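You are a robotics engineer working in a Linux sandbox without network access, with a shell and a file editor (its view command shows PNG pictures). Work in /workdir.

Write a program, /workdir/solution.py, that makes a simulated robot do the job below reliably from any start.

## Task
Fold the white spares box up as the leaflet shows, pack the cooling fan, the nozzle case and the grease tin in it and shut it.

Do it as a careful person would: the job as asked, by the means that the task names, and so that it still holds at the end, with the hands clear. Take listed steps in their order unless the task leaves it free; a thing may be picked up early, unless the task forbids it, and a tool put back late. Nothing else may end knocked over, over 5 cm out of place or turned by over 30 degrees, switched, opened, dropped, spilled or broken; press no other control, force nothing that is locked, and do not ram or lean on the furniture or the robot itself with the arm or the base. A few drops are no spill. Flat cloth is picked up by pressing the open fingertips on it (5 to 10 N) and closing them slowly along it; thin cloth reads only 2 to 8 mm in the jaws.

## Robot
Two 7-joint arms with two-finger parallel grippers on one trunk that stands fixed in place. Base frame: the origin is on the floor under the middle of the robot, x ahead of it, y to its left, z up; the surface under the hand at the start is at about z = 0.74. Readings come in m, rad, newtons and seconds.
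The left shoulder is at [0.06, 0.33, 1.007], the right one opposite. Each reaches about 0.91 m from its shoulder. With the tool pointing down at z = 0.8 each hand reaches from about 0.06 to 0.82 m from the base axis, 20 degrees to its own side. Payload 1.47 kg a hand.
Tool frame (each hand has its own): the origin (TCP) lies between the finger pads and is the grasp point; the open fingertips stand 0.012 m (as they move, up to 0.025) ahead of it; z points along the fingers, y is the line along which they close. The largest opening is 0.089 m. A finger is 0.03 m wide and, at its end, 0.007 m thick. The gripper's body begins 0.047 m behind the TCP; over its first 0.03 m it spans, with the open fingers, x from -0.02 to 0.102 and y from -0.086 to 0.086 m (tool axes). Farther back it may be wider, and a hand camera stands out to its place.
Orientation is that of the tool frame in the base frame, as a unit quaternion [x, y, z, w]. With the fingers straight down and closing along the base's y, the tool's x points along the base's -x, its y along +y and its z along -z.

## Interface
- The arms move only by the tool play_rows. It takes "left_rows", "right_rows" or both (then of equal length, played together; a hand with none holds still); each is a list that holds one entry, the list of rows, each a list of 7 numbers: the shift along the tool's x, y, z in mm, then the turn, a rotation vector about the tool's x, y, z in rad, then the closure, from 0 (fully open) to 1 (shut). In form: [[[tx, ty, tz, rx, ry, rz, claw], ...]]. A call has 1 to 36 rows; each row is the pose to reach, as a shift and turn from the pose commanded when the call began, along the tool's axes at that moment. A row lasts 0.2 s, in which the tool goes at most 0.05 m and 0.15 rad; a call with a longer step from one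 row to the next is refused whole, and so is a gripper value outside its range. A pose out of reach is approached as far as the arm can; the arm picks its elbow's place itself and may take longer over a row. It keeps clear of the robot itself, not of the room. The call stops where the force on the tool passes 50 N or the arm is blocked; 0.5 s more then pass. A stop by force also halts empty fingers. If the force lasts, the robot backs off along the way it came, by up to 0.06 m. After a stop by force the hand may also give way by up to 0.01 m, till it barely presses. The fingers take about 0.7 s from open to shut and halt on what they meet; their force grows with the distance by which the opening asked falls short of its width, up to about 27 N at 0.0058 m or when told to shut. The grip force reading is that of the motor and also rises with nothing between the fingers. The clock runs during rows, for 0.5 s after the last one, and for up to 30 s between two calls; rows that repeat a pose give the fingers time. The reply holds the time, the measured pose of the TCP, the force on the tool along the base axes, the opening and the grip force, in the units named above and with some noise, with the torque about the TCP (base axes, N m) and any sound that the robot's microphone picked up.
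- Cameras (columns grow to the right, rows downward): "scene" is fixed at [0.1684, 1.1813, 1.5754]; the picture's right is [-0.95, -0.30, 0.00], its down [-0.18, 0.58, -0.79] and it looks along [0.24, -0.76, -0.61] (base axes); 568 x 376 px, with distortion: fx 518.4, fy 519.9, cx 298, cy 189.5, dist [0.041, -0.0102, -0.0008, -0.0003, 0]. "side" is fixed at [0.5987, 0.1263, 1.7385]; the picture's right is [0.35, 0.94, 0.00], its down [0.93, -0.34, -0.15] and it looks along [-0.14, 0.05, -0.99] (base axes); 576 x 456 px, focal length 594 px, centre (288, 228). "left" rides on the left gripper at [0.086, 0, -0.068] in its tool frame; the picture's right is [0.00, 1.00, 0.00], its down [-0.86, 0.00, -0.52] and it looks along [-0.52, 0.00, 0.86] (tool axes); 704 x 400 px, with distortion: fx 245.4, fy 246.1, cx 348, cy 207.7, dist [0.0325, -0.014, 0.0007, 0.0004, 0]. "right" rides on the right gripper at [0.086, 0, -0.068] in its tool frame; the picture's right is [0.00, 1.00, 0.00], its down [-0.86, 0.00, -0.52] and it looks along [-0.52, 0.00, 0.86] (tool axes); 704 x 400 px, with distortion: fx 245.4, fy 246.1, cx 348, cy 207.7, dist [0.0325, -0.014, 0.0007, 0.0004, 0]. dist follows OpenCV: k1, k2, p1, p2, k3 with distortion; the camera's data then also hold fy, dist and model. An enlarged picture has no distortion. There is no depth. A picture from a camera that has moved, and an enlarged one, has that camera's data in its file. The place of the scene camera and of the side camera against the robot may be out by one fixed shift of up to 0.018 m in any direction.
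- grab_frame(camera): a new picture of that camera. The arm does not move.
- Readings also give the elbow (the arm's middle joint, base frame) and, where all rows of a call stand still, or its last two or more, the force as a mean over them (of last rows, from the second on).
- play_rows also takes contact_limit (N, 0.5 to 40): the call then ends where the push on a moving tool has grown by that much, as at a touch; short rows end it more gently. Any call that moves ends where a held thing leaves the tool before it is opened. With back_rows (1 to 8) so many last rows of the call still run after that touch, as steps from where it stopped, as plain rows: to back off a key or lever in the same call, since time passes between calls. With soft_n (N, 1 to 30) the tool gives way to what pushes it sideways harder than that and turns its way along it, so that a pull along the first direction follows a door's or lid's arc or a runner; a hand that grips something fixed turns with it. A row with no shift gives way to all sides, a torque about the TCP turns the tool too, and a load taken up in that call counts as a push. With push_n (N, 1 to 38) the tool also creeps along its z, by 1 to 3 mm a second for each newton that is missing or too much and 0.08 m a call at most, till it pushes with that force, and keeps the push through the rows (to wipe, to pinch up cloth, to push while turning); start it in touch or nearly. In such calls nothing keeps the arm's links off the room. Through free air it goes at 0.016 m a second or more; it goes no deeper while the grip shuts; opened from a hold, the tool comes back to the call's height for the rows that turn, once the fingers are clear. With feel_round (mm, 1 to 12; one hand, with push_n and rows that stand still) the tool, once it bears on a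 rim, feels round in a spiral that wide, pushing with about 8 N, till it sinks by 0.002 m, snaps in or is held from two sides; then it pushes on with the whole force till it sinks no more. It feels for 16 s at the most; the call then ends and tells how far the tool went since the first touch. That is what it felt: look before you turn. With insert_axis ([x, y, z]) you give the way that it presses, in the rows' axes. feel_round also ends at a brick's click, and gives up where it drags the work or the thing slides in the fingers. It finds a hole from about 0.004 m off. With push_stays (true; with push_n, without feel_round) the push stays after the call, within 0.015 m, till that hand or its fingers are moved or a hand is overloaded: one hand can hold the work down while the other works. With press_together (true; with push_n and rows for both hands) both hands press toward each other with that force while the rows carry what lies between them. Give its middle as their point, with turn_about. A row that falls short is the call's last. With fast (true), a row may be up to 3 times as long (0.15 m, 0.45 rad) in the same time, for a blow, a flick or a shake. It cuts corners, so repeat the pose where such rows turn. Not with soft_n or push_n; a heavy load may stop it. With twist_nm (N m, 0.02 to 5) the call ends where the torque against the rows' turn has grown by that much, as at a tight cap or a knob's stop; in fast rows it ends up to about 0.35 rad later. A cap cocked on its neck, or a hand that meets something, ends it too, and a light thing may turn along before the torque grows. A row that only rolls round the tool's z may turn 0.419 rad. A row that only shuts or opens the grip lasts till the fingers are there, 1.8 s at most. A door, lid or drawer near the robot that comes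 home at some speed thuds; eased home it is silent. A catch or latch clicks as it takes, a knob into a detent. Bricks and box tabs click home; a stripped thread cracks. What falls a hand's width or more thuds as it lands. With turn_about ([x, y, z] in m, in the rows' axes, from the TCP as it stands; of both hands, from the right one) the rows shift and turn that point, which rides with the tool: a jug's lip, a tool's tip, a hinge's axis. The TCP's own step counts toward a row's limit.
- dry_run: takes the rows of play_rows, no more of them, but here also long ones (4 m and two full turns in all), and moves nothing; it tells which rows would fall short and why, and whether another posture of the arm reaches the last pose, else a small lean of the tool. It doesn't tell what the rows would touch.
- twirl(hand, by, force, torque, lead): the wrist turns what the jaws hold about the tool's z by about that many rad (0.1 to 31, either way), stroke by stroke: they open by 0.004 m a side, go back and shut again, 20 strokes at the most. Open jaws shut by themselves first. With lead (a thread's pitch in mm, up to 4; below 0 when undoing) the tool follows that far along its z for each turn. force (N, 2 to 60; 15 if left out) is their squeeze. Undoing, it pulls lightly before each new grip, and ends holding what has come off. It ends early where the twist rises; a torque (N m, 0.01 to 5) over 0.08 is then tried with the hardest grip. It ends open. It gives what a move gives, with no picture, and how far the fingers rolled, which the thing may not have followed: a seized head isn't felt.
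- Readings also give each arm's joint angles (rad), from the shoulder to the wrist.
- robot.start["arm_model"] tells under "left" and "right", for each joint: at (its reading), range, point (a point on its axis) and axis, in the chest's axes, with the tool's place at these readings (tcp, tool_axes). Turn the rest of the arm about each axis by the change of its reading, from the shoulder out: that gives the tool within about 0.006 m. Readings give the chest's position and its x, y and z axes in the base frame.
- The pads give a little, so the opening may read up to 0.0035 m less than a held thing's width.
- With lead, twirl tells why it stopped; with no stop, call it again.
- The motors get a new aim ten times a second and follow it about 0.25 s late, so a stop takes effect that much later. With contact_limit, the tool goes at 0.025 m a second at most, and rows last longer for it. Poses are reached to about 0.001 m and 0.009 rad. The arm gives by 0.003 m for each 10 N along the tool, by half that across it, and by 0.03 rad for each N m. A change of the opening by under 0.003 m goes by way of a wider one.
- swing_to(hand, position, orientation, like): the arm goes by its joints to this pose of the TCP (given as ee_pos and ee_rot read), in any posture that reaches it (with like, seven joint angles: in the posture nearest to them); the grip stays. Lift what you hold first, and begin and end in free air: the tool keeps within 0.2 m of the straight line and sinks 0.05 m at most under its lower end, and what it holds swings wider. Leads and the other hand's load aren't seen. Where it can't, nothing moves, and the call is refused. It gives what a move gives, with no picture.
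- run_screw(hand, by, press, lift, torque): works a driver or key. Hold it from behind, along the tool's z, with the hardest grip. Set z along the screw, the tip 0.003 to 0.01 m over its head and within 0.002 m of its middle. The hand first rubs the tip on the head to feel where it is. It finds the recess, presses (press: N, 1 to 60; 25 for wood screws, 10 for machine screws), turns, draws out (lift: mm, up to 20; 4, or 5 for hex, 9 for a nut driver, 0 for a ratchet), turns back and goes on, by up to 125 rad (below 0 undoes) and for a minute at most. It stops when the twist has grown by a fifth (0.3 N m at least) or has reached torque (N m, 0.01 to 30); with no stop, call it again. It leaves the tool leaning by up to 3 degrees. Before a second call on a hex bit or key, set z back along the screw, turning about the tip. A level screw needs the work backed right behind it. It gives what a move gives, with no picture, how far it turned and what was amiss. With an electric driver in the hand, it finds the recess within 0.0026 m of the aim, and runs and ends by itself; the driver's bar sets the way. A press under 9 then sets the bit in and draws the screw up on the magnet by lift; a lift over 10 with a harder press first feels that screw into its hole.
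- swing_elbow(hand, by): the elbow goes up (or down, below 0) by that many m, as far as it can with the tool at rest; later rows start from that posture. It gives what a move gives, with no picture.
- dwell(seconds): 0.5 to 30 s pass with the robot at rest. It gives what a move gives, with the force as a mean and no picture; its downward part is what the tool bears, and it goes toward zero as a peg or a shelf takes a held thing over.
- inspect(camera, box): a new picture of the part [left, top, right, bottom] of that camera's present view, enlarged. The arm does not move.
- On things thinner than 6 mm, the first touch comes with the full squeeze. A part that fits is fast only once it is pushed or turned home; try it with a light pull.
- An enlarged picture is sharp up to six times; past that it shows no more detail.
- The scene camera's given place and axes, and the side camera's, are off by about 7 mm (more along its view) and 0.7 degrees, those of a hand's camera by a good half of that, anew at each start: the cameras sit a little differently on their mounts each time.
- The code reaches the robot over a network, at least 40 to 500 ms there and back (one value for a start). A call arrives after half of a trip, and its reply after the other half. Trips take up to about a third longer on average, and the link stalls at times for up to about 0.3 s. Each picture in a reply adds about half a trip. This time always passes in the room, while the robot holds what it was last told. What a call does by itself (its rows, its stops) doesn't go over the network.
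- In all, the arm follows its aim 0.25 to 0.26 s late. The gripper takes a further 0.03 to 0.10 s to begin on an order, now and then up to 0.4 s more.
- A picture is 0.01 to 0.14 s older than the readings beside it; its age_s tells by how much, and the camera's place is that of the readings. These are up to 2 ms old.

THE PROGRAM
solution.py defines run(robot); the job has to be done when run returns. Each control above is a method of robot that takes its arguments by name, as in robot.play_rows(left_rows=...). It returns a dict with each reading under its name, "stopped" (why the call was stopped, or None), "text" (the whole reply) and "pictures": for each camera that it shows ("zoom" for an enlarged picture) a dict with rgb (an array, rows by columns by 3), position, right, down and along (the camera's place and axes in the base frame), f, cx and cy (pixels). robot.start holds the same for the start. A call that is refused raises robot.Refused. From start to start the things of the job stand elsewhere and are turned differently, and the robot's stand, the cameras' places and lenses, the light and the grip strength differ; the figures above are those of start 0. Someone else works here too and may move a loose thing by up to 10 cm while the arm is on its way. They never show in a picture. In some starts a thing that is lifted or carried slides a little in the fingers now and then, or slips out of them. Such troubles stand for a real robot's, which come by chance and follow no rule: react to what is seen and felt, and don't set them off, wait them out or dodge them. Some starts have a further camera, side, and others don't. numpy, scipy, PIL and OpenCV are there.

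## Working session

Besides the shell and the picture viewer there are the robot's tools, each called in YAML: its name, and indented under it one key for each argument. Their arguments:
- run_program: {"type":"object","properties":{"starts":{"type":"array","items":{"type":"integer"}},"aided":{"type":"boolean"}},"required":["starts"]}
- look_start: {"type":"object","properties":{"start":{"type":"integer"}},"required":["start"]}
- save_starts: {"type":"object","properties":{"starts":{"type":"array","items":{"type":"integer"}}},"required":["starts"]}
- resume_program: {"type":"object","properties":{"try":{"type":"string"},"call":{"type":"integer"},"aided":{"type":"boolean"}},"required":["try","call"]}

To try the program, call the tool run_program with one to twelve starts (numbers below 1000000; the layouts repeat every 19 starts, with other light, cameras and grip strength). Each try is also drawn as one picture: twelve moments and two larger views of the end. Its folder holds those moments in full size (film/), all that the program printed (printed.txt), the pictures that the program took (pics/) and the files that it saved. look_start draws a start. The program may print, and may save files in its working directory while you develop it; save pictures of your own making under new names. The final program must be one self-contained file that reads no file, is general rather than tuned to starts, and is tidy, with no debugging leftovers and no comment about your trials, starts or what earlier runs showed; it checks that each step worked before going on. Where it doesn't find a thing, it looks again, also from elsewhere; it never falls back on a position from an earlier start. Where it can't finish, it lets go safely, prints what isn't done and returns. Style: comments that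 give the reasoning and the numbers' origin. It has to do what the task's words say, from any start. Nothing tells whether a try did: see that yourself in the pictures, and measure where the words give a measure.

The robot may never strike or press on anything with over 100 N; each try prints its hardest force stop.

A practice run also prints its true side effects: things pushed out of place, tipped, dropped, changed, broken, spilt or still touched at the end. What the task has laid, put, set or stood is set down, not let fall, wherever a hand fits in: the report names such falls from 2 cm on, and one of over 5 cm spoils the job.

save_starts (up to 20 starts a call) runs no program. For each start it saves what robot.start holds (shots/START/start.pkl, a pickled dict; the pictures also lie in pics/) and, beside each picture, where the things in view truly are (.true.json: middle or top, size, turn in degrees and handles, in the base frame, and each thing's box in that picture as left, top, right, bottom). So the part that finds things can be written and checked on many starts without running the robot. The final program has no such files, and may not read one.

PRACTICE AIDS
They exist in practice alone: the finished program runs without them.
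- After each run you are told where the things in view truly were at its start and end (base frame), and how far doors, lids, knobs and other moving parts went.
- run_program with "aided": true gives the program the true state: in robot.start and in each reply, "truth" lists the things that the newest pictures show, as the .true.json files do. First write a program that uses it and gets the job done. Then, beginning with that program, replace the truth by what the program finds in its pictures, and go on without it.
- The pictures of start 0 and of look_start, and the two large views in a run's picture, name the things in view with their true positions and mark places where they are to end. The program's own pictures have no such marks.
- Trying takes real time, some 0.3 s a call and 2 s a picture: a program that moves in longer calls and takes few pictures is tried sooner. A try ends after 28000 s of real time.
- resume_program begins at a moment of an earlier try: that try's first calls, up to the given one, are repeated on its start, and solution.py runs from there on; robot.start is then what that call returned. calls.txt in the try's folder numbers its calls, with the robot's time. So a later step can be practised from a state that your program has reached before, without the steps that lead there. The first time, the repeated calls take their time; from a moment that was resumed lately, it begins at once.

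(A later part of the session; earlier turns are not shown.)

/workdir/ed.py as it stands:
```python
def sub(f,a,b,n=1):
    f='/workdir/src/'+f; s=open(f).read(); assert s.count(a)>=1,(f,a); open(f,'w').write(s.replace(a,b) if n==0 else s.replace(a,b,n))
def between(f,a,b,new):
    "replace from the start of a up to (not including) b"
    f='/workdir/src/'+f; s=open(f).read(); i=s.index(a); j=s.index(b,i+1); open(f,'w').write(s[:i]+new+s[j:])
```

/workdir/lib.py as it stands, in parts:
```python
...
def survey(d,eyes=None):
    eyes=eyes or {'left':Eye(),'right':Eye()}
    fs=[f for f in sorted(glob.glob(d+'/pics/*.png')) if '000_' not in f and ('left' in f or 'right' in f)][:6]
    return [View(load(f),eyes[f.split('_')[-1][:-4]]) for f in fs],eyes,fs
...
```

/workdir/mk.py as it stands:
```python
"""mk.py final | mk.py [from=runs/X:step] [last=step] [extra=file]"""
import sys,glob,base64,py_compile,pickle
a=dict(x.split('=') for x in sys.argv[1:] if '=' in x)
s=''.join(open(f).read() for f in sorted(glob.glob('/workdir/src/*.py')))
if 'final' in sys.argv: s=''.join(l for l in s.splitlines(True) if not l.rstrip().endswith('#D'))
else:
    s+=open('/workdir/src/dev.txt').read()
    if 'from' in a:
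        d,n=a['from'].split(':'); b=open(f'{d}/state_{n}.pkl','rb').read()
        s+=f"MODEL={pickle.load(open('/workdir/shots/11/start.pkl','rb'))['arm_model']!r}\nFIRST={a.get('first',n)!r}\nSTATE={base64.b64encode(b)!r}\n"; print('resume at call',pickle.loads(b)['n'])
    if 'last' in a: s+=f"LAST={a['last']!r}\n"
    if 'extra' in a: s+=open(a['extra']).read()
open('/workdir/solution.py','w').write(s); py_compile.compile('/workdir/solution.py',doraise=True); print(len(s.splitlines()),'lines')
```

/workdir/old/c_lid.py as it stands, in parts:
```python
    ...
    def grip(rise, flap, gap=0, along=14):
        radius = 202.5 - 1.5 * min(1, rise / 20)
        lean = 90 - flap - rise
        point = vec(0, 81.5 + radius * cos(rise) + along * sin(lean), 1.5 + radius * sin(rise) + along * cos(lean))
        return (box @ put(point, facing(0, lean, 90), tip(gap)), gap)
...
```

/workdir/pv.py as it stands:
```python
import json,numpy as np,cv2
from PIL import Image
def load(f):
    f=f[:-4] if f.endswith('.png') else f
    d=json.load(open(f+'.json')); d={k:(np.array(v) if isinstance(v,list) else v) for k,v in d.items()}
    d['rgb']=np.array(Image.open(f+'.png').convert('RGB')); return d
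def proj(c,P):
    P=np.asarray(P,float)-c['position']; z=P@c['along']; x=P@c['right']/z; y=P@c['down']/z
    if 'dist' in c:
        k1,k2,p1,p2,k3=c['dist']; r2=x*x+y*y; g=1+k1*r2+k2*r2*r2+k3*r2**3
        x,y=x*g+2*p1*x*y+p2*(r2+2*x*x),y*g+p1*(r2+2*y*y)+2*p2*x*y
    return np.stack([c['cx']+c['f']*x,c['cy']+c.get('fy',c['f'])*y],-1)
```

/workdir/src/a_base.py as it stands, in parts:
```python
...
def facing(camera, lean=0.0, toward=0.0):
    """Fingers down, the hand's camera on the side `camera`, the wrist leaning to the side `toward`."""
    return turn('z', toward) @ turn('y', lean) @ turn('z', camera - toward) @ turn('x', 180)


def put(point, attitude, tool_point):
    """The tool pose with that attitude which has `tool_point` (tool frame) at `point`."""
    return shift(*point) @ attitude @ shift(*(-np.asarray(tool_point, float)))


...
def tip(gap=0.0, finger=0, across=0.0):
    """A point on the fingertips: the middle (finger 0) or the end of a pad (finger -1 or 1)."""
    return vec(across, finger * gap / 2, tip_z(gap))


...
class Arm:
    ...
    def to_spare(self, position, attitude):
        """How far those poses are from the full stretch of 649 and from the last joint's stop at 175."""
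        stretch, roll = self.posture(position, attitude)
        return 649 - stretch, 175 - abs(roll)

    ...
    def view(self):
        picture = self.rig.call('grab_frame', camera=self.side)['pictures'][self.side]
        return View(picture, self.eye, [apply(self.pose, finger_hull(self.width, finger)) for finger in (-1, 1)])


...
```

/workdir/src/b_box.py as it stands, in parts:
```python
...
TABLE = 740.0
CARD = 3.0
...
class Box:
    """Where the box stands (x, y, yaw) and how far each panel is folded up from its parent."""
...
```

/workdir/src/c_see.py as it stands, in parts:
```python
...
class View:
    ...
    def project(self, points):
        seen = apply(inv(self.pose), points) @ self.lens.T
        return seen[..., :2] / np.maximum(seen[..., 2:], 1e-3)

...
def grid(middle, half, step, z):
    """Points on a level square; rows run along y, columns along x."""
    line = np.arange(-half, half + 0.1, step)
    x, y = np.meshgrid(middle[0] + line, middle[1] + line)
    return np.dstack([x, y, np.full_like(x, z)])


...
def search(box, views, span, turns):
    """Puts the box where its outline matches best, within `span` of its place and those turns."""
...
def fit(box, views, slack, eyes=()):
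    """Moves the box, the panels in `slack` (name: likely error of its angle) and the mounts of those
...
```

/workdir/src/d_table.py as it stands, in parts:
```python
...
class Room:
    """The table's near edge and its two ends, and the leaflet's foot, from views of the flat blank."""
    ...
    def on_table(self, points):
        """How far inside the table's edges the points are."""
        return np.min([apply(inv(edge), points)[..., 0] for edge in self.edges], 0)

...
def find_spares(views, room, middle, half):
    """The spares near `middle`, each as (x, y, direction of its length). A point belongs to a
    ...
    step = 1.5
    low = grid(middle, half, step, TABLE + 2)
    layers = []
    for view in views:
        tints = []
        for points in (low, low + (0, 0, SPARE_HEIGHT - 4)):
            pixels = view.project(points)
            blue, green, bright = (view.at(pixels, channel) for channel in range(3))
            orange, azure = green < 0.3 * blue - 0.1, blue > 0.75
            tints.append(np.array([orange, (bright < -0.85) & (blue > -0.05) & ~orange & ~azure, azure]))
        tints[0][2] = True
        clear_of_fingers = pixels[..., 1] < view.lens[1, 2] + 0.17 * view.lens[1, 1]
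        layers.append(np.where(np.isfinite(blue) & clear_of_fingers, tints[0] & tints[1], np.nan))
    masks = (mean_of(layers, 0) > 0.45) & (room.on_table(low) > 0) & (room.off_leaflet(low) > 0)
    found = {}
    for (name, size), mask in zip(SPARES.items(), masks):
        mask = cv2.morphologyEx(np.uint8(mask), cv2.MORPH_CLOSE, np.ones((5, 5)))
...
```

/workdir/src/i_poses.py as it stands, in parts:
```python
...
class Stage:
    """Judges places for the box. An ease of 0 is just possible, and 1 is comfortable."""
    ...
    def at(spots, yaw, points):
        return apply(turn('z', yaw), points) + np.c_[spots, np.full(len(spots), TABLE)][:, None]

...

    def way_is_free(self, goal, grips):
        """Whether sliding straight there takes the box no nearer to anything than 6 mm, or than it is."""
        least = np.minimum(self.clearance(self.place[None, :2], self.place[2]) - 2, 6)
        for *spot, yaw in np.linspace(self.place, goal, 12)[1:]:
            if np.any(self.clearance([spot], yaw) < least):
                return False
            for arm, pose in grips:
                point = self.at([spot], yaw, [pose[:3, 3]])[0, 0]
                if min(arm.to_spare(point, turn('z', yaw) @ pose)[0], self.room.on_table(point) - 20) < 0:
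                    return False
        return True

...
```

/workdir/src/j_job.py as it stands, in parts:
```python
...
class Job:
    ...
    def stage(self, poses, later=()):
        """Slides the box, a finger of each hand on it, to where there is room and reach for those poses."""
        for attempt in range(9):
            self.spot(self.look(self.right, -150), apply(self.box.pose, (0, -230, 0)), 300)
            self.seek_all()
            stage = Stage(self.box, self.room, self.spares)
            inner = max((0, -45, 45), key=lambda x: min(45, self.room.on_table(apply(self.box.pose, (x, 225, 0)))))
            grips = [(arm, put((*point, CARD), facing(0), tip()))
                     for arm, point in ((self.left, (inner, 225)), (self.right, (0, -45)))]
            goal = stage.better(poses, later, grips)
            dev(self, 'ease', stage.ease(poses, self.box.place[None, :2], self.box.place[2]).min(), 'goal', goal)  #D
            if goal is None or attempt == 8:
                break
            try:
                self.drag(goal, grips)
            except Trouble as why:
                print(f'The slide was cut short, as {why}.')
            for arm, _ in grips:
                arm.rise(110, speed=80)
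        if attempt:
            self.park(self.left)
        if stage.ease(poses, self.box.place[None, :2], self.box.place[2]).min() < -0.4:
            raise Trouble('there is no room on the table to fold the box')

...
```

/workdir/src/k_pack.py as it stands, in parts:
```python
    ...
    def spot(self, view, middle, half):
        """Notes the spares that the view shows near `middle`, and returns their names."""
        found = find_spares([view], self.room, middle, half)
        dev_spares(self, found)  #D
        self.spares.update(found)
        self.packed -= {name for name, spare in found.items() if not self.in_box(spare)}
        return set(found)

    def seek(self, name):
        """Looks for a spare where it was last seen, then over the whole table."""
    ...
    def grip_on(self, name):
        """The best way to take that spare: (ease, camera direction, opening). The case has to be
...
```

```bash
cd /workdir && cat src/k_pack.py src/m_steps.py src/z_run.py src/dev.txt
```

```text
    def lift_lid(self):
        """Lifts lid and back wall by the flap, so that they stay far enough off the table for a finger."""
        arm = self.left

        def action():
            start = self.box.angle['back wall']
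            arm.travel(self.box.pose @ astride_flap(start, 45, 70)[0], 45)
            self.play(arm, [astride_flap(start, 45)], speed=80)
            self.play(arm, [astride_flap(start, 0)], rest=4, loaded=True)
            dev(self, 'pinch', arm.width, self.box.pose[:3, :3].T @ arm.force)  #D
            try:
                self.play(arm, [astride_flap(a, 0) for a in np.linspace(start, 55, 7)[1:]], speed=80, loaded=True, rest=5)
                dev(self, 'lifted', arm.width, self.box.pose[:3, :3].T @ arm.force)  #D
                self.play(arm, [astride_flap(40, 0), astride_flap(28, 0)], speed=80, loaded=True)
            finally:
                arm.go(arm.aim, 50, loaded=True, rest=2)
            self.play(arm, [astride_flap(28, 50, 75)], speed=80, loaded=True)
            self.box.angle['back wall'] = 16.0

        def check():
            self.look(arm, 250, {'back wall': (0, 45)})
            return self.box.angle['back wall'] > 10

        self.persist(arm, action, check, 'the lid does not come off the table')

    def stand_back(self):
        """Stands the back wall up against the ears. It springs back half way, clear of the packing."""
        arm = self.left

        def action():
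            arm.travel(self.box.pose @ behind_lid(330, 160, 20)[0], 0)
            self.play(arm, [behind_lid(330, 30, 45), behind_lid(255, 28, 45)], speed=120)
            self.rig.ceiling = 240.0
            self.play(arm, [round_back_wall(a, np.interp(a, [40, 80], [45, 35])) for a in range(20, 101, 10)],
                      speed=100, loaded=True)
            dev(self, 'upright', self.box.pose[:3, :3].T @ arm.force)  #D
            self.rig.call('dwell', seconds=20)
            self.play(arm, [round_back_wall(a, 40) for a in range(90, 34, -11)] + [behind_lid(320, 120, 30)],
                      speed=100, loaded=True)
            self.box.angle['back wall'] = 45.0

        def check():
            self.look(arm, 150, {'back wall': (0, 90)})
            return self.box.angle['back wall'] > 33

        self.persist(arm, action, check, 'the back wall does not stay up', tries=3)

    # ----- packing -----

    def in_box(self, spare):
        x, y, _ = apply(inv(self.box.pose), (*spare[:2], TABLE))
        return abs(x) < 88 and abs(y) < 75

    def spot(self, view, middle, half):
        """Notes the spares that the view shows near `middle`, and returns their names."""
        found = find_spares([view], self.room, middle, half)
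        dev_spares(self, found)  #D
        self.spares.update(found)
        self.packed -= {name for name, spare in found.items() if not self.in_box(spare)}
        return set(found)

    def seek(self, name):
        """Looks for a spare where it was last seen, then over the whole table."""
        arm = self.right
        spots = [(*self.spares.pop(name)[:2], TABLE + 250)] if name in self.spares else []
        for spot in spots + [(x, y, HIGH) for y in (-200, -380, -20, 160) for x in (400, 520)]:
            arm.travel(shift(*spot) @ facing(-60), over=spot[2] - TABLE)
            if name in self.spot(arm.view(), spot, 330):
                return
        raise Trouble(f'the {name} is not to be seen')

    def seek_all(self):
        for name in SPARES:
            if name not in self.spares:
                self.seek(name)

    def finger_room(self, name, pose, gap):
        """How near the fingers in that pose come to the tray and to the other spares."""
        points = apply(pose, finger_points(gap))
        others = {other: spare for other, spare in self.spares.items() if other != name}
        return min(off_spares(others, points).min(), off_tray(apply(inv(self.box.pose), points)).min())

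    def grip_on(self, name):
        """The best way to take that spare: (ease, camera direction, opening). The case has to be
        taken across its width and the fan by two of its sides; the tin is round."""
        x, y, angle = self.spares[name]
        options = []
        for camera in angle + np.arange(0, 360, {'nozzle case': 180, 'cooling fan': 90, 'grease tin': 15}[name]):
            pose = gripping(name, x, y, camera, TABLE + 5)
            reach, roll = self.right.to_spare(pose[:3, 3], pose)
            for play in (22, 16, 10):
                gap = SPARES[name][1] + play
                hand = apply(pose, hand_points(gap))
                body = apply(inv(self.box.pose), hand[4:])
                ease = min(self.finger_room(name, pose, gap) / 8, play / 22, reach / 30, (roll - 3) / 20,
                           self.room.off_leaflet(hand).min() / 20, 1 if body[:, 1].max() < 110 else off_tray(body).min() / 20)
                options.append((ease - abs((camera + 60 + 180) % 360 - 180) / 3000, camera, gap))
        return max(options)

    def place_for(self, name):
        """The spare's place on the floor (box frame), or if something lies there, the nearest free one.
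        The places keep clear of the wings and the flap, which come down inside the walls."""
        length, width = SPARES[name]
        body = np.array([(x * length / 2, y * width / 2, 15) for x in (-1, 0, 1) for y in (-1, 0, 1)])
        others = {other: spare for other, spare in self.spares.items() if other != name}
        places = [(x, y) for x in range(-44, 45, 4) for y in range(-58 + length // 2, 68 - length // 2, 4)]
        for place in [PLACES[name]] + sorted(places, key=lambda p: np.linalg.norm(vec(*p) - PLACES[name])):
            pose = self.box.pose @ gripping(name, *place, -90, 8)
            if self.finger_room(name, pose, width + 9) > 2 and off_spares(others, apply(pose, body)).min() > 4:
                return place
        raise Trouble(f'there is no room for the {name}')

    def pick(self, name):
        """Takes the spare, if a last look from close above finds it where it was. Returns whether."""
        arm, width = self.right, SPARES[name][1]
        (_, camera, gap), known = self.grip_on(name), self.spares[name]
        arm.travel(gripping(name, *known[:2], camera, TABLE + 85), gap)
        if name not in self.spot(arm.view(), known, 150):
            self.seek(name)
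            return False
        ease, turned, gap = self.grip_on(name)
        x, y, _ = self.spares[name]
        if np.hypot(x - known[0], y - known[1]) > 12 or ease < 0:
            return False
        floor = TABLE + CARD * self.in_box(self.spares[name])
        above = gripping(name, x, y, turned, floor + 85)
        arm.follow([*arm.between(arm.pose, above), (above, gap), gripping(name, x, y, turned, floor + 36)])
        if arm.go(gripping(name, x, y, turned, floor + 5), speed=25, contact_limit=8):
            raise Trouble(f'a finger came down on something beside the {name}')
        arm.go(arm.aim, 0, loaded=True, rest=3)
        dev(self, 'gripped', name, arm.width, arm.force)  #D
        if abs(arm.width - width) > 5:
            raise Trouble(f'the {name} is not between the fingers')
        self.carried = name
        return True

    def carry(self, name):
        """Into the box: just clear of the other spares as far as the wall, then just clear of that."""
        arm, place = self.right, self.place_for(name)
        goal, start = self.box.pose @ gripping(name, *place, -90, 74), arm.pose
        way = [shift(z=28) @ start]
        line = np.linspace(start[:3, 3], goal[:3, 3], 40)
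        near = np.flatnonzero(off_tray(apply(inv(self.box.pose), line)) < 55)[0]
        if near:
            outside = goal.copy()
            outside[:3, 3] = *line[near, :2], way[0][2, 3]
            way += [*arm.between(way[0], outside), outside]
        way.append(shift(z=goal[2, 3] - way[-1][2, 3]) @ way[-1])
        arm.follow([*way, *arm.between(way[-1], goal), goal], speed=120)
        dev(self, 'over', name, arm.width, arm.force)  #D
        arm.go(shift(z=-40) @ goal, speed=60)
        tip_height = self.set_down(40)
        if abs(arm.width - SPARES[name][1]) > 16 or tip_height > 22:
            raise Trouble(f'the {name} did not come to lie on the floor')
        self.spares[name] = vec(*apply(self.box.pose, (*place, 0))[:2], self.box.place[2] - 90)
        self.packed.add(name)

    def set_down(self, depth):
        """Lowers what the right hand holds till it touches, and lets go. Returns the fingertips' height."""
        arm = self.right
        arm.go(shift(z=-depth) @ arm.pose, speed=20, contact_limit=3)
        height = apply(arm.pose, tip(arm.width))[2] - TABLE
        dev(self, 'set down', height, arm.width, arm.force)  #D
        arm.go(arm.pose, arm.width + 9, rest=3)
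        self.carried = None
        arm.rise(110, speed=80)
        return height

    def drop_nothing(self):
        """After a mishap: sets down what is still between the fingers, else just opens them."""
        arm = self.right
        if self.carried and arm.width > 12:
            self.set_down(apply(arm.pose, tip(arm.width))[2] - TABLE - 2)
        else:
            self.carried = None
            arm.go(arm.pose, min(OPEN, arm.width + 10), rest=2)
            arm.rise(110, speed=60)

    # ----- shutting -----

    def bring_lid_down(self):
        """The left hand brings the lid over while the right one backs the front wall, since nothing
        holds the box now. The right hand then bends the flap in and guides it down inside the wall."""
        left, right = self.left, self.right

        def gently(arm, way, speed):
            self.play(arm, way, speed=speed, loaded=True)
            dev(self, 'shut ' + arm.side, self.box.pose[:3, :3].T @ arm.force)  #D
            if np.linalg.norm(arm.force) > 14:  # a lid that runs free takes 5 N at the most
                raise Trouble('the lid catches on something')

        right.travel(self.box.pose @ before_flap(-125, 110, 30)[0], 0)
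        self.play(right, [before_flap(-100, 44, 30), before_flap(-83.5, 44, 30)], speed=80)
        start = min(35, self.box.angle['back wall'] - 10)
        left.travel(self.box.pose @ shift(y=70, z=25) @ round_back_wall(start, 55, OPEN)[0], OPEN)
        try:
            gently(left, [round_back_wall(a, np.interp(a, [40, 90], [55, 40]), OPEN) for a in np.linspace(start, 100, 6)], 100)
            gently(left, [on_lid(75, 125), *map(on_lid, (70, 60, 50, 40))], 70)
            gently(left, [on_lid(32), on_lid(24)], 40)
            gently(right, [before_flap(-105, 50, 30), before_flap(-110, 112), on_flap(24, 50), on_flap(24, 66)], 80)
            gently(right, [on_flap(24, 85), on_flap(24, 100), on_flap(23, 118)], 30)
            gently(right, [on_flap(18, 118), on_flap(13.5, 116)], 30)
            gently(left, [behind_lid(4.2, 65.5, 24, OPEN)], 30)
        finally:
            y, z = apply(inv(self.box.pose) @ right.pose, tip(0, 0, -15))[1:]
            self.play(right, [before_flap(min(y - 20, -100), z + 3), before_flap(-125, 110)], speed=60)
            left.go(self.box.pose @ shift(y=20, z=80) @ inv(self.box.pose) @ left.pose, speed=60)

    def press_lid(self):
        """The lid has no stop and could be pressed into the box, so it is pressed level by position."""
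        arm = self.right
        self.play(arm, [before_flap(-40, 110, 0), before_flap(-40, 75, 0)], speed=100)
        self.play(arm, [before_flap(-40, 52, 0)], speed=25, contact_limit=15)
        dev(self, 'pressed', apply(inv(self.box.pose) @ arm.pose, tip()), arm.force)  #D
        self.rig.call('dwell', seconds=20)
        arm.rise(110, speed=30)

    # ----- the steps of the leaflet -----

    def fold_sides(self):
        self.stage(tray_poses(self.left, self.right), lid_poses(self.left, self.right))
        self.hold(self.right, -55, 32, 130)
        for side in SIDES.values():
            self.fold(f'{side} side', 158, 30, 82, 130)

    def fold_ears(self):
        for s in (1, -1):
            self.fold_ear(self.left, s)
        self.left.rise(150)
        self.release()
        self.hold(self.left, 35, 30, -110)
        for s in (1, -1):
            self.fold_ear(self.right, s)
            self.square_side(s)

    def lock_front(self):
        def action():
            self.rig.clicks = 0
            self.tuck_in()
            self.seat()
            self.locked = True
            self.box.angle.update(dict.fromkeys(LOCKED, 90.0))

        def check():
            self.look(self.right, -110, None if self.locked else {'front wall': (30, 99), 'wall top': (0, 99)})
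            return self.locked

        self.raise_front()
        self.persist(self.right, action, check, 'the front wall does not lock', tries=3)
        self.release()

    def fold_lid(self):
        self.stage(lid_poses(self.left, self.right))
        self.hold(self.right, 170, 30, 270)
        for side in SIDES.values():
            self.fold(f'{side} lid wing', 168, 15, 91, 270)
        self.fold('lid flap', 135, 0, 55, 270)
        self.release(park=False)

    def raise_back(self):
        self.hold(self.right, 25, 25, 270)
        self.lift_lid()
        self.stand_back()
        self.park(self.left)
        self.release(park=False)

    def pack(self):
        for _ in range(15):
            self.spot(self.look(self.right, -120), apply(self.box.pose, (0, -160, 0)), 300)
            loose = [name for name in SPARES if name not in self.packed]
            if not loose:
                return
            self.seek_all()
            # The easiest first, and of those the nearest: it makes room, and nothing is carried over it.
            name = max(loose, key=lambda n: min(self.grip_on(n)[0], 0.8)
                       - np.linalg.norm(self.spares[n][:2] - self.box.place[:2]) / 2000)
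            if self.in_box(self.spares[name]) and self.grip_on(name)[0] < 0:
                self.packed.add(name)
                continue
            try:
                if self.pick(name):
                    self.carry(name)
            except Trouble as why:
                print(f'Trying again, as {why}.')
                self.drop_nothing()
        raise Trouble('not all the spares are in the box')

    def shut(self):
        def action():
            self.bring_lid_down()
            self.press_lid()
            self.box.angle.update({'back wall': 88.0, 'lid': 91.0, 'lid flap': 89.0, 'left lid wing': 92.0, 'right lid wing': 92.0})

        def check():
            self.park(self.left)
            self.rig.call('dwell', seconds=5)
            self.look(self.right, -110, {'back wall': (40, 94), 'lid': (1, 100)})
            return self.box.angle['back wall'] > 83 and self.box.angle['back wall'] + self.box.angle['lid'] > 175

        self.look(self.right, -120, {'back wall': (21, 90)})
        self.persist(self.right, action, check, 'the lid does not stay shut')

    def let_go(self):
        """Leaves nothing held and both hands clear."""
        for arm in (self.right, self.left):
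            try:
                if arm is self.right and self.carried:
                    self.drop_nothing()
                arm.rise(self.rig.ceiling, speed=60)
                self.park(arm)
            except Trouble as why:
                print(f'The {arm.side} hand stays where it is, as {why}.')


def run(robot):
    dev_prepare(robot)  #D
    job = Job(robot)
    steps = [('finding the blank', job.survey), ('folding the sides up', job.fold_sides),
             ('turning the ears in', job.fold_ears), ('locking the front wall', job.lock_front),
             ('folding the wings and the flap', job.fold_lid), ('raising the back wall', job.raise_back),
             ('packing the spares', job.pack), ('shutting the lid', job.shut)]
    steps = dev_start(job, steps)  #D
    try:
        while steps:
            dev_save(job, steps[0][1].__name__)  #D
            steps[0][1]()
            steps.pop(0)
        print('The box is folded, packed and shut.')
    except Trouble as why:
        print(f'Stopped, as {why}. Not done: {", ".join(name for name, _ in steps)}.')
    dev_save(job, 'end')  #D
    job.let_go()

# ---- development aids ----
import pickle, base64, json
np.set_printoptions(precision=1, suppress=True, linewidth=250)
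TRUTH = {}; FRESH = set(); NCALL = [0]; LOG = []; FIRST = LAST = STATE = None
def short(n): return ''.join(w[0] for w in n.split())
def log(*a):
    with open('log.txt', 'a') as f: print(*a, file=f)
def dev_call(rig, name, args, reply):
    NCALL[0] += 1; FRESH.clear()
    for t in reply.get('truth', []) or []:
        n = t['name'].replace('white spares box', '').strip(); TRUTH[n] = t; FRESH.add(n)
    if 'left_ee_pos' in reply and name != 'grab_frame':
        with open('joints.txt', 'a') as f: print(NCALL[0], 't%.1f' % reply['clock'], name[:5], *[x for s in ('left', 'right') for x in (s[0].upper(), np.round(np.array(reply[s + '_ee_pos']) * 1000).astype(int), np.round(np.degrees(reply[s + '_joint angles'])).astype(int), np.round(np.array(reply[s + '_elbow']) * 1000).astype(int))], file=f)
    if reply.get('stopped'): log('   STOP', reply['stopped'][:150])
    for l in reply['text'].split('\n'):
        if any(k in l for k in ('heard', 'short', 'left the', 'slip')) and not l.startswith('truth'): log('   TEXT', l[:170])
LOOKS = []
def dev_spares(job, found):
    log('   spares', *['%s %s' % (short(n), v) + (' err %s' % (v[:2] - np.array(TRUTH[n]['centre'][:2]) * 1000) if n in TRUTH else '') for n, v in found.items()], '| unseen', [short(n) for n in SPARES if n in FRESH and n not in found])
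def dev(job, tag, *a, box=None, view=None):
    s = ''
    if view is not None:
        LOOKS.append((NCALL[0], tag, box.place, dict(box.angle), view.nominal[:3, 3], dict(view.eye.__dict__), {n: TRUTH[n] for n in FRESH})); pickle.dump(LOOKS, open('looks.pkl', 'wb'))
    if box is not None:
        T = TRUTH.get('')
        s = str(box.place) + (' err ' + str(box.place - [T['centre'][0] * 1000, T['centre'][1] * 1000, T['yaw']]) if T else '')
        s += ' ' + ' '.join('%s %.0f' % (short(n), v) + ('/%.0f' % TRUTH[n]['now'] if n in FRESH else '') for n, v in box.angle.items() if v or (n in FRESH and abs(TRUTH[n].get('now', 0)) > 2))
    elif FRESH:
        new = {n: round(TRUTH[n]['now']) for n in FRESH if 'now' in TRUTH[n]}
        s = ' '.join('%s=%d' % (short(n), v) for n, v in sorted(new.items()) if abs(v - OLD.get(n, 0)) >= 2)
        OLD.update({n: v for n, v in new.items() if abs(v - OLD.get(n, 0)) >= 2})
    log('%d t%.0f' % (NCALL[0], job.rig.last['clock']), tag, *[round(float(x), 2) if isinstance(x, float) else x for x in a], s)
OLD = {}
def dev_save(job, name):
    d = dict(box=job.box and (job.box.place, job.box.angle), room=job.room and job.room.__dict__, spares=job.spares, packed=job.packed, locked=job.locked,
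             holder=job.holder and (job.holder[0].side, job.holder[1]), arms={a.side: (a.aim, a.gap, a.eye.__dict__) for a in (job.left, job.right)}, n=NCALL[0], ceiling=job.rig.ceiling)
    pickle.dump(d, open('state_%s.pkl' % name, 'wb')); log('=====', name, 'call', NCALL[0], 't', job.rig.last['clock'], job.left.reading('joint angles'), job.right.reading('joint angles'))
def dev_prepare(robot):
    if STATE: robot.start['arm_model'] = MODEL
def dev_start(job, steps):
    names = [s[1].__name__ for s in steps]
    if STATE:
        d = pickle.loads(base64.b64decode(STATE)); job.box = Box(*d['box']); job.room = Room.__new__(Room); job.room.__dict__ = d['room']
        job.spares, job.packed, job.locked = d['spares'], set(d['packed']), d['locked']; NCALL[0] = d['n']; job.rig.ceiling = d.get('ceiling', 100.0)
        job.holder = d['holder'] and (getattr(job, d['holder'][0]), d['holder'][1])
        for s, (aim, gap, eye) in d['arms'].items(): a = getattr(job, s); a.aim, a.gap, a.eye.__dict__ = aim, gap, eye
    return steps[names.index(FIRST) if FIRST else 0:names.index(LAST) + 1 if LAST else None]
```

```bash
cd /workdir && cat t9.py lib.py ed.py ov.py; ls runs | tail -20; ls shots; nproc
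```

```text
exec(open('lib.py').read()); import sys,os
def states():
    if not os.path.exists('v/rooms.pkl'): pickle.dump({},open('v/rooms.pkl','wb'))
    out=pickle.load(open('v/rooms.pkl','rb'))
    for d in sorted(glob.glob('runs/04[5-9]_*')+glob.glob('runs/0[5-9]*')):
        k=int(d.split('start')[1])%19
        if k in out: continue
        if d.startswith('runs/045'):
            views,eyes,fs=survey(d);box=Box((480,150,0));search(box,views,320,np.arange(-180,180,3));fit(box,views,{},tuple(eyes.values()));room=Room(views,box)
            out[k]=(box.place,room.__dict__,find_spares(views,room,(500,-30),390))
        elif os.path.exists(d+'/state_fold_sides.pkl'):
            s=pickle.load(open(d+'/state_fold_sides.pkl','rb'));out[k]=(s['box'][0],s['room'],s['spares'])
    pickle.dump(out,open('v/rooms.pkl','wb'));return out
names=['far','near','roll','leaf','spare']
def worst(st,poses):
    e=st.ease(poses,st.place[None,:2],st.place[2])[:,0];lab=['o-leaf','o-spare']
    for i,p in enumerate(poses): lab+=[f'{i}{n}' for n in names+['table']*bool(p[3])]
    return ' '.join('%s %.1f'%(lab[i],e[i]) for i in np.argsort(e)[:3] if e[i]<0.9)
for k,(place,rd,spares) in sorted(states().items()):
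    if len(sys.argv)>1 and str(k) not in sys.argv: continue
    room=Room.__new__(Room);room.__dict__=rd;box=Box(place);s=f'{k} {place} n{len(spares)}';t=time.time()
    for locked,(poses,later) in enumerate(((tray_poses(L,Rr),lid_poses(L,Rr)),(lid_poses(L,Rr),()))):
        if locked: box.angle.update({n:90. for n in PANELS if 'side' in n or 'ear' in n or n in('front wall','wall top','inner wall')})
        inner=max((0,-45,45),key=lambda x:min(45,room.on_table(apply(box.pose,(x,225,0)))))
        grips=[(arm,put((*p,CARD),facing(0),tip())) for arm,p in((L,(inner,225)),(Rr,(0,-45)))]
        g=Stage(box,room,spares).better(poses,later,grips)
        if g is not None: box.place=g
        s+=f' -> {g} [{worst(Stage(box,room,spares),poses)}]'
    print(s,'%.0fs'%(time.time()-t),flush=True)
import glob,json,time
exec(''.join(open(f).read() for f in sorted(glob.glob('/workdir/src/[a-i]_*.py'))))
from pv import load
np.set_printoptions(precision=1,suppress=True,linewidth=200)
def survey(d,eyes=None):
    eyes=eyes or {'left':Eye(),'right':Eye()}
    fs=[f for f in sorted(glob.glob(d+'/pics/*.png')) if '000_' not in f and ('left' in f or 'right' in f)][:6]
    return [View(load(f),eyes[f.split('_')[-1][:-4]]) for f in fs],eyes,fs
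def overlay(box,view,f,k=2):
    im=cv2.undistort(load(f)['rgb'],view.lens,load(f)['dist'])[...,::-1]
    im=cv2.resize(im,None,fx=k,fy=k,interpolation=cv2.INTER_CUBIC)
    p,m,px,n=outline_in(box,view,list(PANELS)); o=edge_offsets(view,px,n,2)
    for q,e in zip(px,o): cv2.circle(im,tuple(np.int32(((q+.5)*k-.5)*16)),16,(0,255,0) if abs(e)<1 else (0,0,255),-1,cv2.LINE_AA,4)
    return im
def fine(T):
    "box place from all pivots and centres of flat panels"
    ref={'back wall':(0,81.5,0,106.25),'lid':(0,131,0,207.5),'front wall':(0,-81.5,0,-106.25),'wall top':(0,-131,0,-134.25),'left side':(-91.5,0,-116.25,0),'right side':(91.5,0,116.25,0),'lid flap':(0,284,0,304.7)}
    A=[(0,0)];B=[T['']['centre'][:2]]
    for n,r in ref.items():
        if n in T and abs(T[n]['now'])<1: A+=[r[:2],r[2:]];B+=[T[n]['pivot'][:2],T[n]['centre'][:2]]
    A=np.array(A);B=np.array(B)*1000;a=A-A.mean(0);b=B-B.mean(0)
    y=np.degrees(np.arctan2(np.sum(a[:,0]*b[:,1]-a[:,1]*b[:,0]),np.sum(a*b))) if len(A)>3 else T['']['yaw']
    return np.r_[B.mean(0)-turn('z',y)[:2,:2]@A.mean(0),y]

import pickle
class R0: last={'arm_model':pickle.load(open('/workdir/shots/11/start.pkl','rb'))['arm_model'],'left_ee_pos':[0,0,0],'left_ee_rot':[0,1,0,0],'right_ee_pos':[0,0,0],'right_ee_rot':[0,1,0,0]}
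L,Rr=Arm(R0,'left'),Arm(R0,'right')
def toolpose(v): 
    c=shift(86,0,-68); c[:3,:3]=np.array([[0,1,0],[-0.857,0,-0.515],[-0.515,0,0.857]]).T; return v.nominal@inv(c)
def sub(f,a,b,n=1):
    f='/workdir/src/'+f; s=open(f).read(); assert s.count(a)>=1,(f,a); open(f,'w').write(s.replace(a,b) if n==0 else s.replace(a,b,n))
def between(f,a,b,new):
    "replace from the start of a up to (not including) b"
    f='/workdir/src/'+f; s=open(f).read(); i=s.index(a); j=s.index(b,i+1); open(f,'w').write(s[:i]+new+s[j:])
"""ov.py run call... : overlays of looks"""
import sys,pickle
exec(open('/workdir/lib.py').read())
def looks(d):
    fs=[f for f in sorted(glob.glob(d+'/pics/*.png')) if 'left' in f or 'right' in f]
    pos={f:np.array(json.load(open(f[:-4]+'.json'))['position'])*1000 for f in fs}
    out=[];k=0
    for n,tag,place,angle,p,eye,T in pickle.load(open(d+'/looks.pkl','rb')):
        while np.linalg.norm(pos[fs[k]]-p)>0.11: k+=1
        e=Eye(); e.__dict__=eye; out.append((n,tag,Box(place,angle),fs[k],e,T))
    return out
if __name__=='__main__':
    ims=[];seen=set()
    for n,tag,box,f,e,T in looks(sys.argv[1])[::-1]:
        if str(n) in sys.argv[2:] and n not in seen:
            seen.add(n); v=View(load(f),e); im=overlay(box,v,f,2); px=outline_in(box,v,list(PANELS))[2]; c=np.int32((px.min(0)+px.max(0)))
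            x=np.clip(c[0]-320,0,1408-640);y=np.clip(c[1]-280,0,800-560); im=im[y:y+560,x:x+640].copy(); cv2.putText(im,f'{n} {tag}',(5,20),0,0.6,(255,0,0),2); ims.insert(0,im)
    while len(ims)%2 and len(ims)>1: ims.append(0*ims[0])
    cv2.imwrite('/workdir/v/a.png',np.vstack([np.hstack(ims[i:i+2]) for i in range(0,len(ims),2)]))
039_start11
040_start11
041_start11
042_start11
043_start11
044_start11
045_start0
045_start1
045_start2
045_start3
045_start4
045_start5
046_start11
047_start13
047_start16
047_start3
047_start7
048_start7
049_start7
050_start7
0
1
10
11
12
13
14
15
16
17
18
2
3
4
5
6
7
8
9
2
```

```bash
cd /workdir && python - <<'E'
from ed import *
sub('i_poses.py','''    def way_is_free(self, goal, grips):''','''    def grip(self, arm, y):
        """Where across the card, at that y, the hand presses to slide it: over the table and in reach."""
        def ease(pose):
            pose = Box(self.place).pose @ pose
            return min(45, self.room.on_table(pose[:3, 3]), arm.to_spare(pose[:3, 3], pose)[0])

        return arm, max((put((x, y, CARD), facing(0), tip()) for x in (0, -45, 45)), key=ease)

    def way_is_free(self, goal, grips):''')
between('j_job.py','            inner = max((0, -45, 45)','            goal = stage.better','''            grips = stage.grip(self.left, 225), stage.grip(self.right, -45 if self.locked else -100)
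''')
s=open('t9.py').read()
i=s.index("        inner=");j=s.index("        g=Stage")
s=s[:i]+"        st=Stage(box,room,spares);grips=st.grip(L,225),st.grip(Rr,-45 if locked else -100)\n"+s[j:]
open('t9.py','w').write(s)
E
python t9.py
```

```text
0 [536.  269.7  13.5] n3 -> [466. 258. -15.] [8far 0.4 6roll 0.5 2spare 0.8] -> [410. 154. -12.] [0far 0.7 o-spare 0.9] 16s
1 [414.4 173.5 -18.1] n3 -> [450. 138.   3.] [5near 0.8] -> None [5leaf 0.6 0far 0.7 4near 0.7] 8s
2 [405.8 211.5  20.6] n3 -> [402. 170. -12.] [5near 0.2 4leaf 0.3 3near 0.4] -> None [0far 0.5 5leaf 0.6] 7s
3 [534.2  32.6   7.8] n3 -> None [8far 0.5] -> None [] 0s
4 [468.2 117.   38.5] n3 -> [474. 130.   3.] [8far 0.9] -> None [0far 0.5 3far 0.6] 12s
5 [568.4 -21.2  -0.9] n3 -> [522.  18.   0.] [] -> None [] 18s
7 [359.1 105.4 -19.6] n3 -> [418.  98.  -9.] [5near 0.8 4leaf 0.8] -> None [] 9s
11 [422.    7.6   0.5] n3 -> [410.  26.  -3.] [] -> None [4near 0.5] 9s
13 [369.8 271.6 -35.6] n3 -> [442. 242.  -9.] [8far 0.6 3near 0.7 5near 0.7] -> [442. 122.  -3.] [] 17s
16 [370.  208.2  16.7] n2 -> [458.   2.  12.] [] -> None [4near 0.7] 7s
```

```bash
cd /workdir && cat > t12.py <<'E'
exec(open('lib.py').read()); import sys
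d=sys.argv[1]
views,eyes,fs=survey(d);box=Box((480,150,0));search(box,views,320,np.arange(-180,180,3));fit(box,views,{},tuple(eyes.values()));room=Room(views,box)
print(box.place, find_spares(views,room,(500,-30),390))
for v in views: print(find_spares([v],room,(500,-30),390))
ims=[cv2.imread(f) for f in fs]
cv2.imwrite('v/a.png',np.vstack([np.hstack(ims[i:i+2]) for i in (0,2,4)]))
E
python t12.py runs/047_start16; python -c "
import json
for t in json.load(open('/workdir/shots/16/pics/000_scene.true.json')):
    if 'box' not in t['name']: print(t)
" 2>&1 | cut -c1-300; ls shots/16 shots/16/pics
```

```text
[370.  208.2  16.7] {'cooling fan': array([ 296. , -161.2,   90. ]), 'grease tin': array([249.5, -42.8, 180. ])}
{'nozzle case': array([ 431., -111.,  135.]), 'cooling fan': array([ 296.4, -161.2,  177.3]), 'grease tin': array([249.5, -43.5,  90. ])}
{'nozzle case': array([ 430.6, -111.4,  134. ]), 'cooling fan': array([ 293.6, -161. ,   85.2]), 'grease tin': array([255.5, -42. ,  90. ])}
{'cooling fan': array([ 296.4, -161.9,   87. ]), 'grease tin': array([250. , -43.7, 116.6])}
{'cooling fan': array([ 299. , -165.8,  180. ]), 'grease tin': array([248.8, -41.2,  90. ])}
{'nozzle case': array([ 431.4, -110.6,  135. ])}
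{}
Traceback (most recent call last):
  File "<string>", line 4, in <module>
    if 'box' not in t['name']: print(t)
                    ~^^^^^^^^
TypeError: string indices must be integers, not 'str'
shots/16:
pics
start.pkl

shots/16/pics:
000_left.json
000_left.png
000_left.true.json
000_right.json
000_right.png
000_right.true.json
000_scene.json
000_scene.png
000_scene.true.json
000_side.json
000_side.png
000_side.true.json
```

View /workdir/v/a.png

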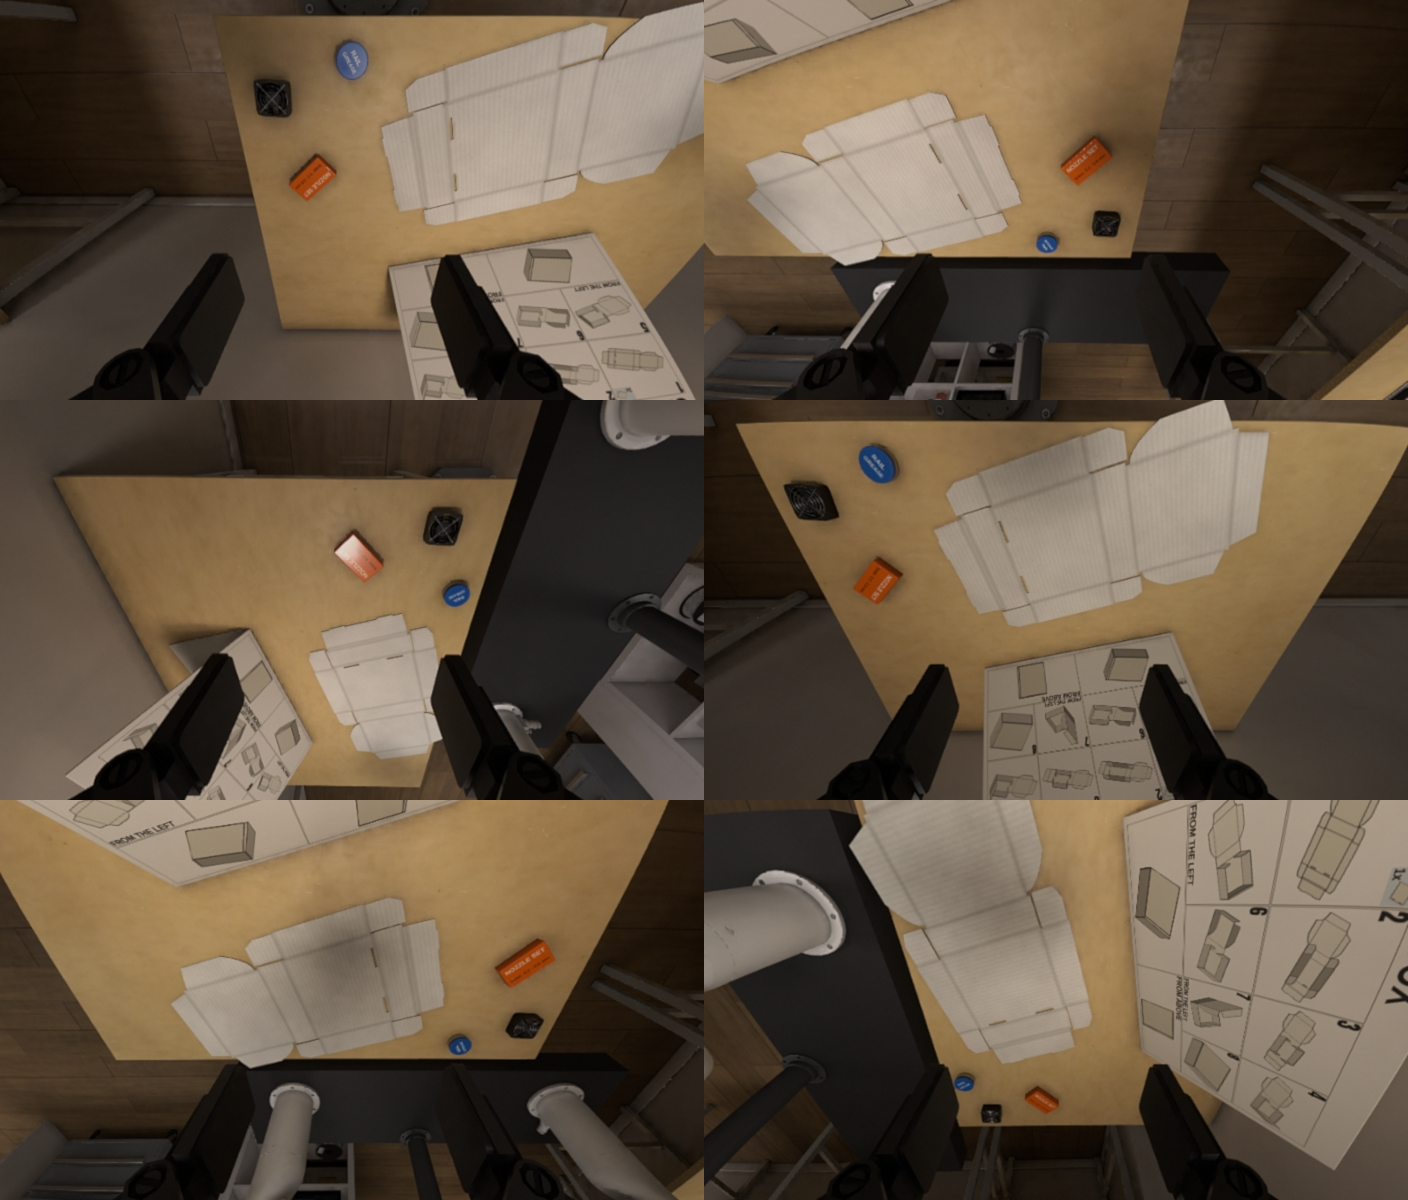

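```bash
cd /workdir && cat > t13.py <<'E'
exec(open('lib.py').read()); import sys
d=sys.argv[1];mid=tuple(map(float,sys.argv[2:4]))
views,eyes,fs=survey(d);box=Box((480,150,0));search(box,views,320,np.arange(-180,180,3));fit(box,views,{},tuple(eyes.values()));room=Room(views,box)
rows=[]
for v in views:
    pts=grid(mid,75,0.75,TABLE+18);px=v.project(pts);b,g,r=(v.at(px,c) for c in range(3))
    o=g-0.3*b
    f=lambda a,lo,hi:np.uint8(np.clip(np.nan_to_num((a-lo)/(hi-lo)),0,1)*255)
    rows.append(np.vstack([f(b,-1,1),f(o,-.6,.2),f(r,-2,.5),f(o<-0.1,0,1)]))
    print(b[100,100].round(2),g[100,100].round(2),r[100,100].round(2),np.nanpercentile(o[85:115,85:115],[5,50,95]).round(2)*100)
cv2.imwrite('v/a.png',np.hstack(rows))
E
python t13.py runs/047_start16 431 -111
```

```text
-1.82 -0.66 0.0 [-21. -13.  -9.]
-1.97 -0.68 -0.13 [-22. -10.  -6.]
0.08 -0.15 0.36 [-23. -16.  -7.]
-2.69 -0.69 0.03 [-21.   6.  12.]
-2.2 -0.66 0.01 [-21.   1.  13.]
-2.0 -0.65 -0.08 [-21.  -4.  13.]
```

View /workdir/v/a.png

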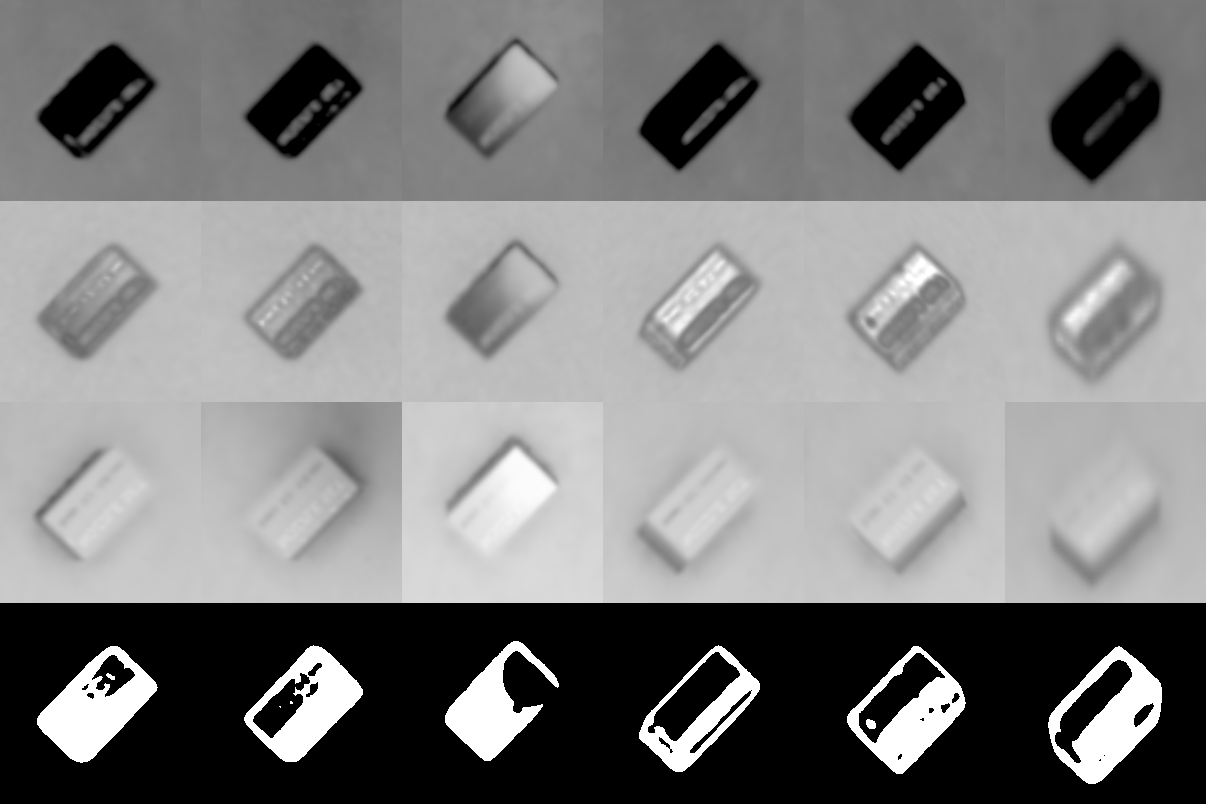

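```bash
cd /workdir && python - <<'E'
from ed import *
sub('d_table.py','orange, azure = green < 0.3 * blue - 0.1, blue > 0.75','orange, azure = green < 0.3 * np.maximum(blue, -0.6) - 0.08, blue > 0.75')
between('k_pack.py','        if name not in self.spot(arm.view(), known, 150):','        floor = TABLE + CARD','''        if name not in self.spot(arm.view(), known, 150):  # it is gone, or the lamp's glare hides it from here
            self.seek(name)
        ease, turned, gap = self.grip_on(name)
        x, y, _ = self.spares[name]
        if np.hypot(x - known[0], y - known[1]) > 12 or ease < 0:
            return False
''')
E
python t12.py runs/047_start16 | head -7; for k in 045_start0 045_start1 045_start2 045_start4 045_start5 047_start13 047_start3 047_start7; do python t12.py runs/$k | sed 's/array//g' | awk '{n=gsub(/\(/,"(");printf "%s ",n} END{print ""}'; done; python mk.py
```

```text
[370.  208.2  16.7] {'nozzle case': array([ 430.6, -111.4,  135. ]), 'cooling fan': array([ 296. , -161.2,   90. ]), 'grease tin': array([249.5, -42.8, 180. ])}
{'nozzle case': array([ 430.7, -111.3,  133.5]), 'cooling fan': array([ 296.4, -161.2,  177.3]), 'grease tin': array([249.5, -43.5,  90. ])}
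{'nozzle case': array([ 430.3, -111.8,  135. ]), 'cooling fan': array([ 293.6, -161. ,   85.2]), 'grease tin': array([255.5, -42. ,  90. ])}
{'nozzle case': array([ 430.2, -111. ,  135. ]), 'cooling fan': array([ 296.4, -161.9,   87. ]), 'grease tin': array([250. , -43.7, 116.6])}
{'nozzle case': array([ 431., -111.,  135.]), 'cooling fan': array([ 299. , -165.8,  180. ]), 'grease tin': array([248.8, -41.2,  90. ])}
{'nozzle case': array([ 430.3, -111.1,  133.7])}
{}
3 2 0 3 2 3 3 
3 2 0 3 2 3 3 
3 3 0 2 3 2 2 
3 1 0 2 2 3 2 
3 2 0 2 2 3 2 
3 3 3 3 3 3 0 
3 1 2 3 1 2 0 
3 3 3 2 3 3 0 
1600 lines
```

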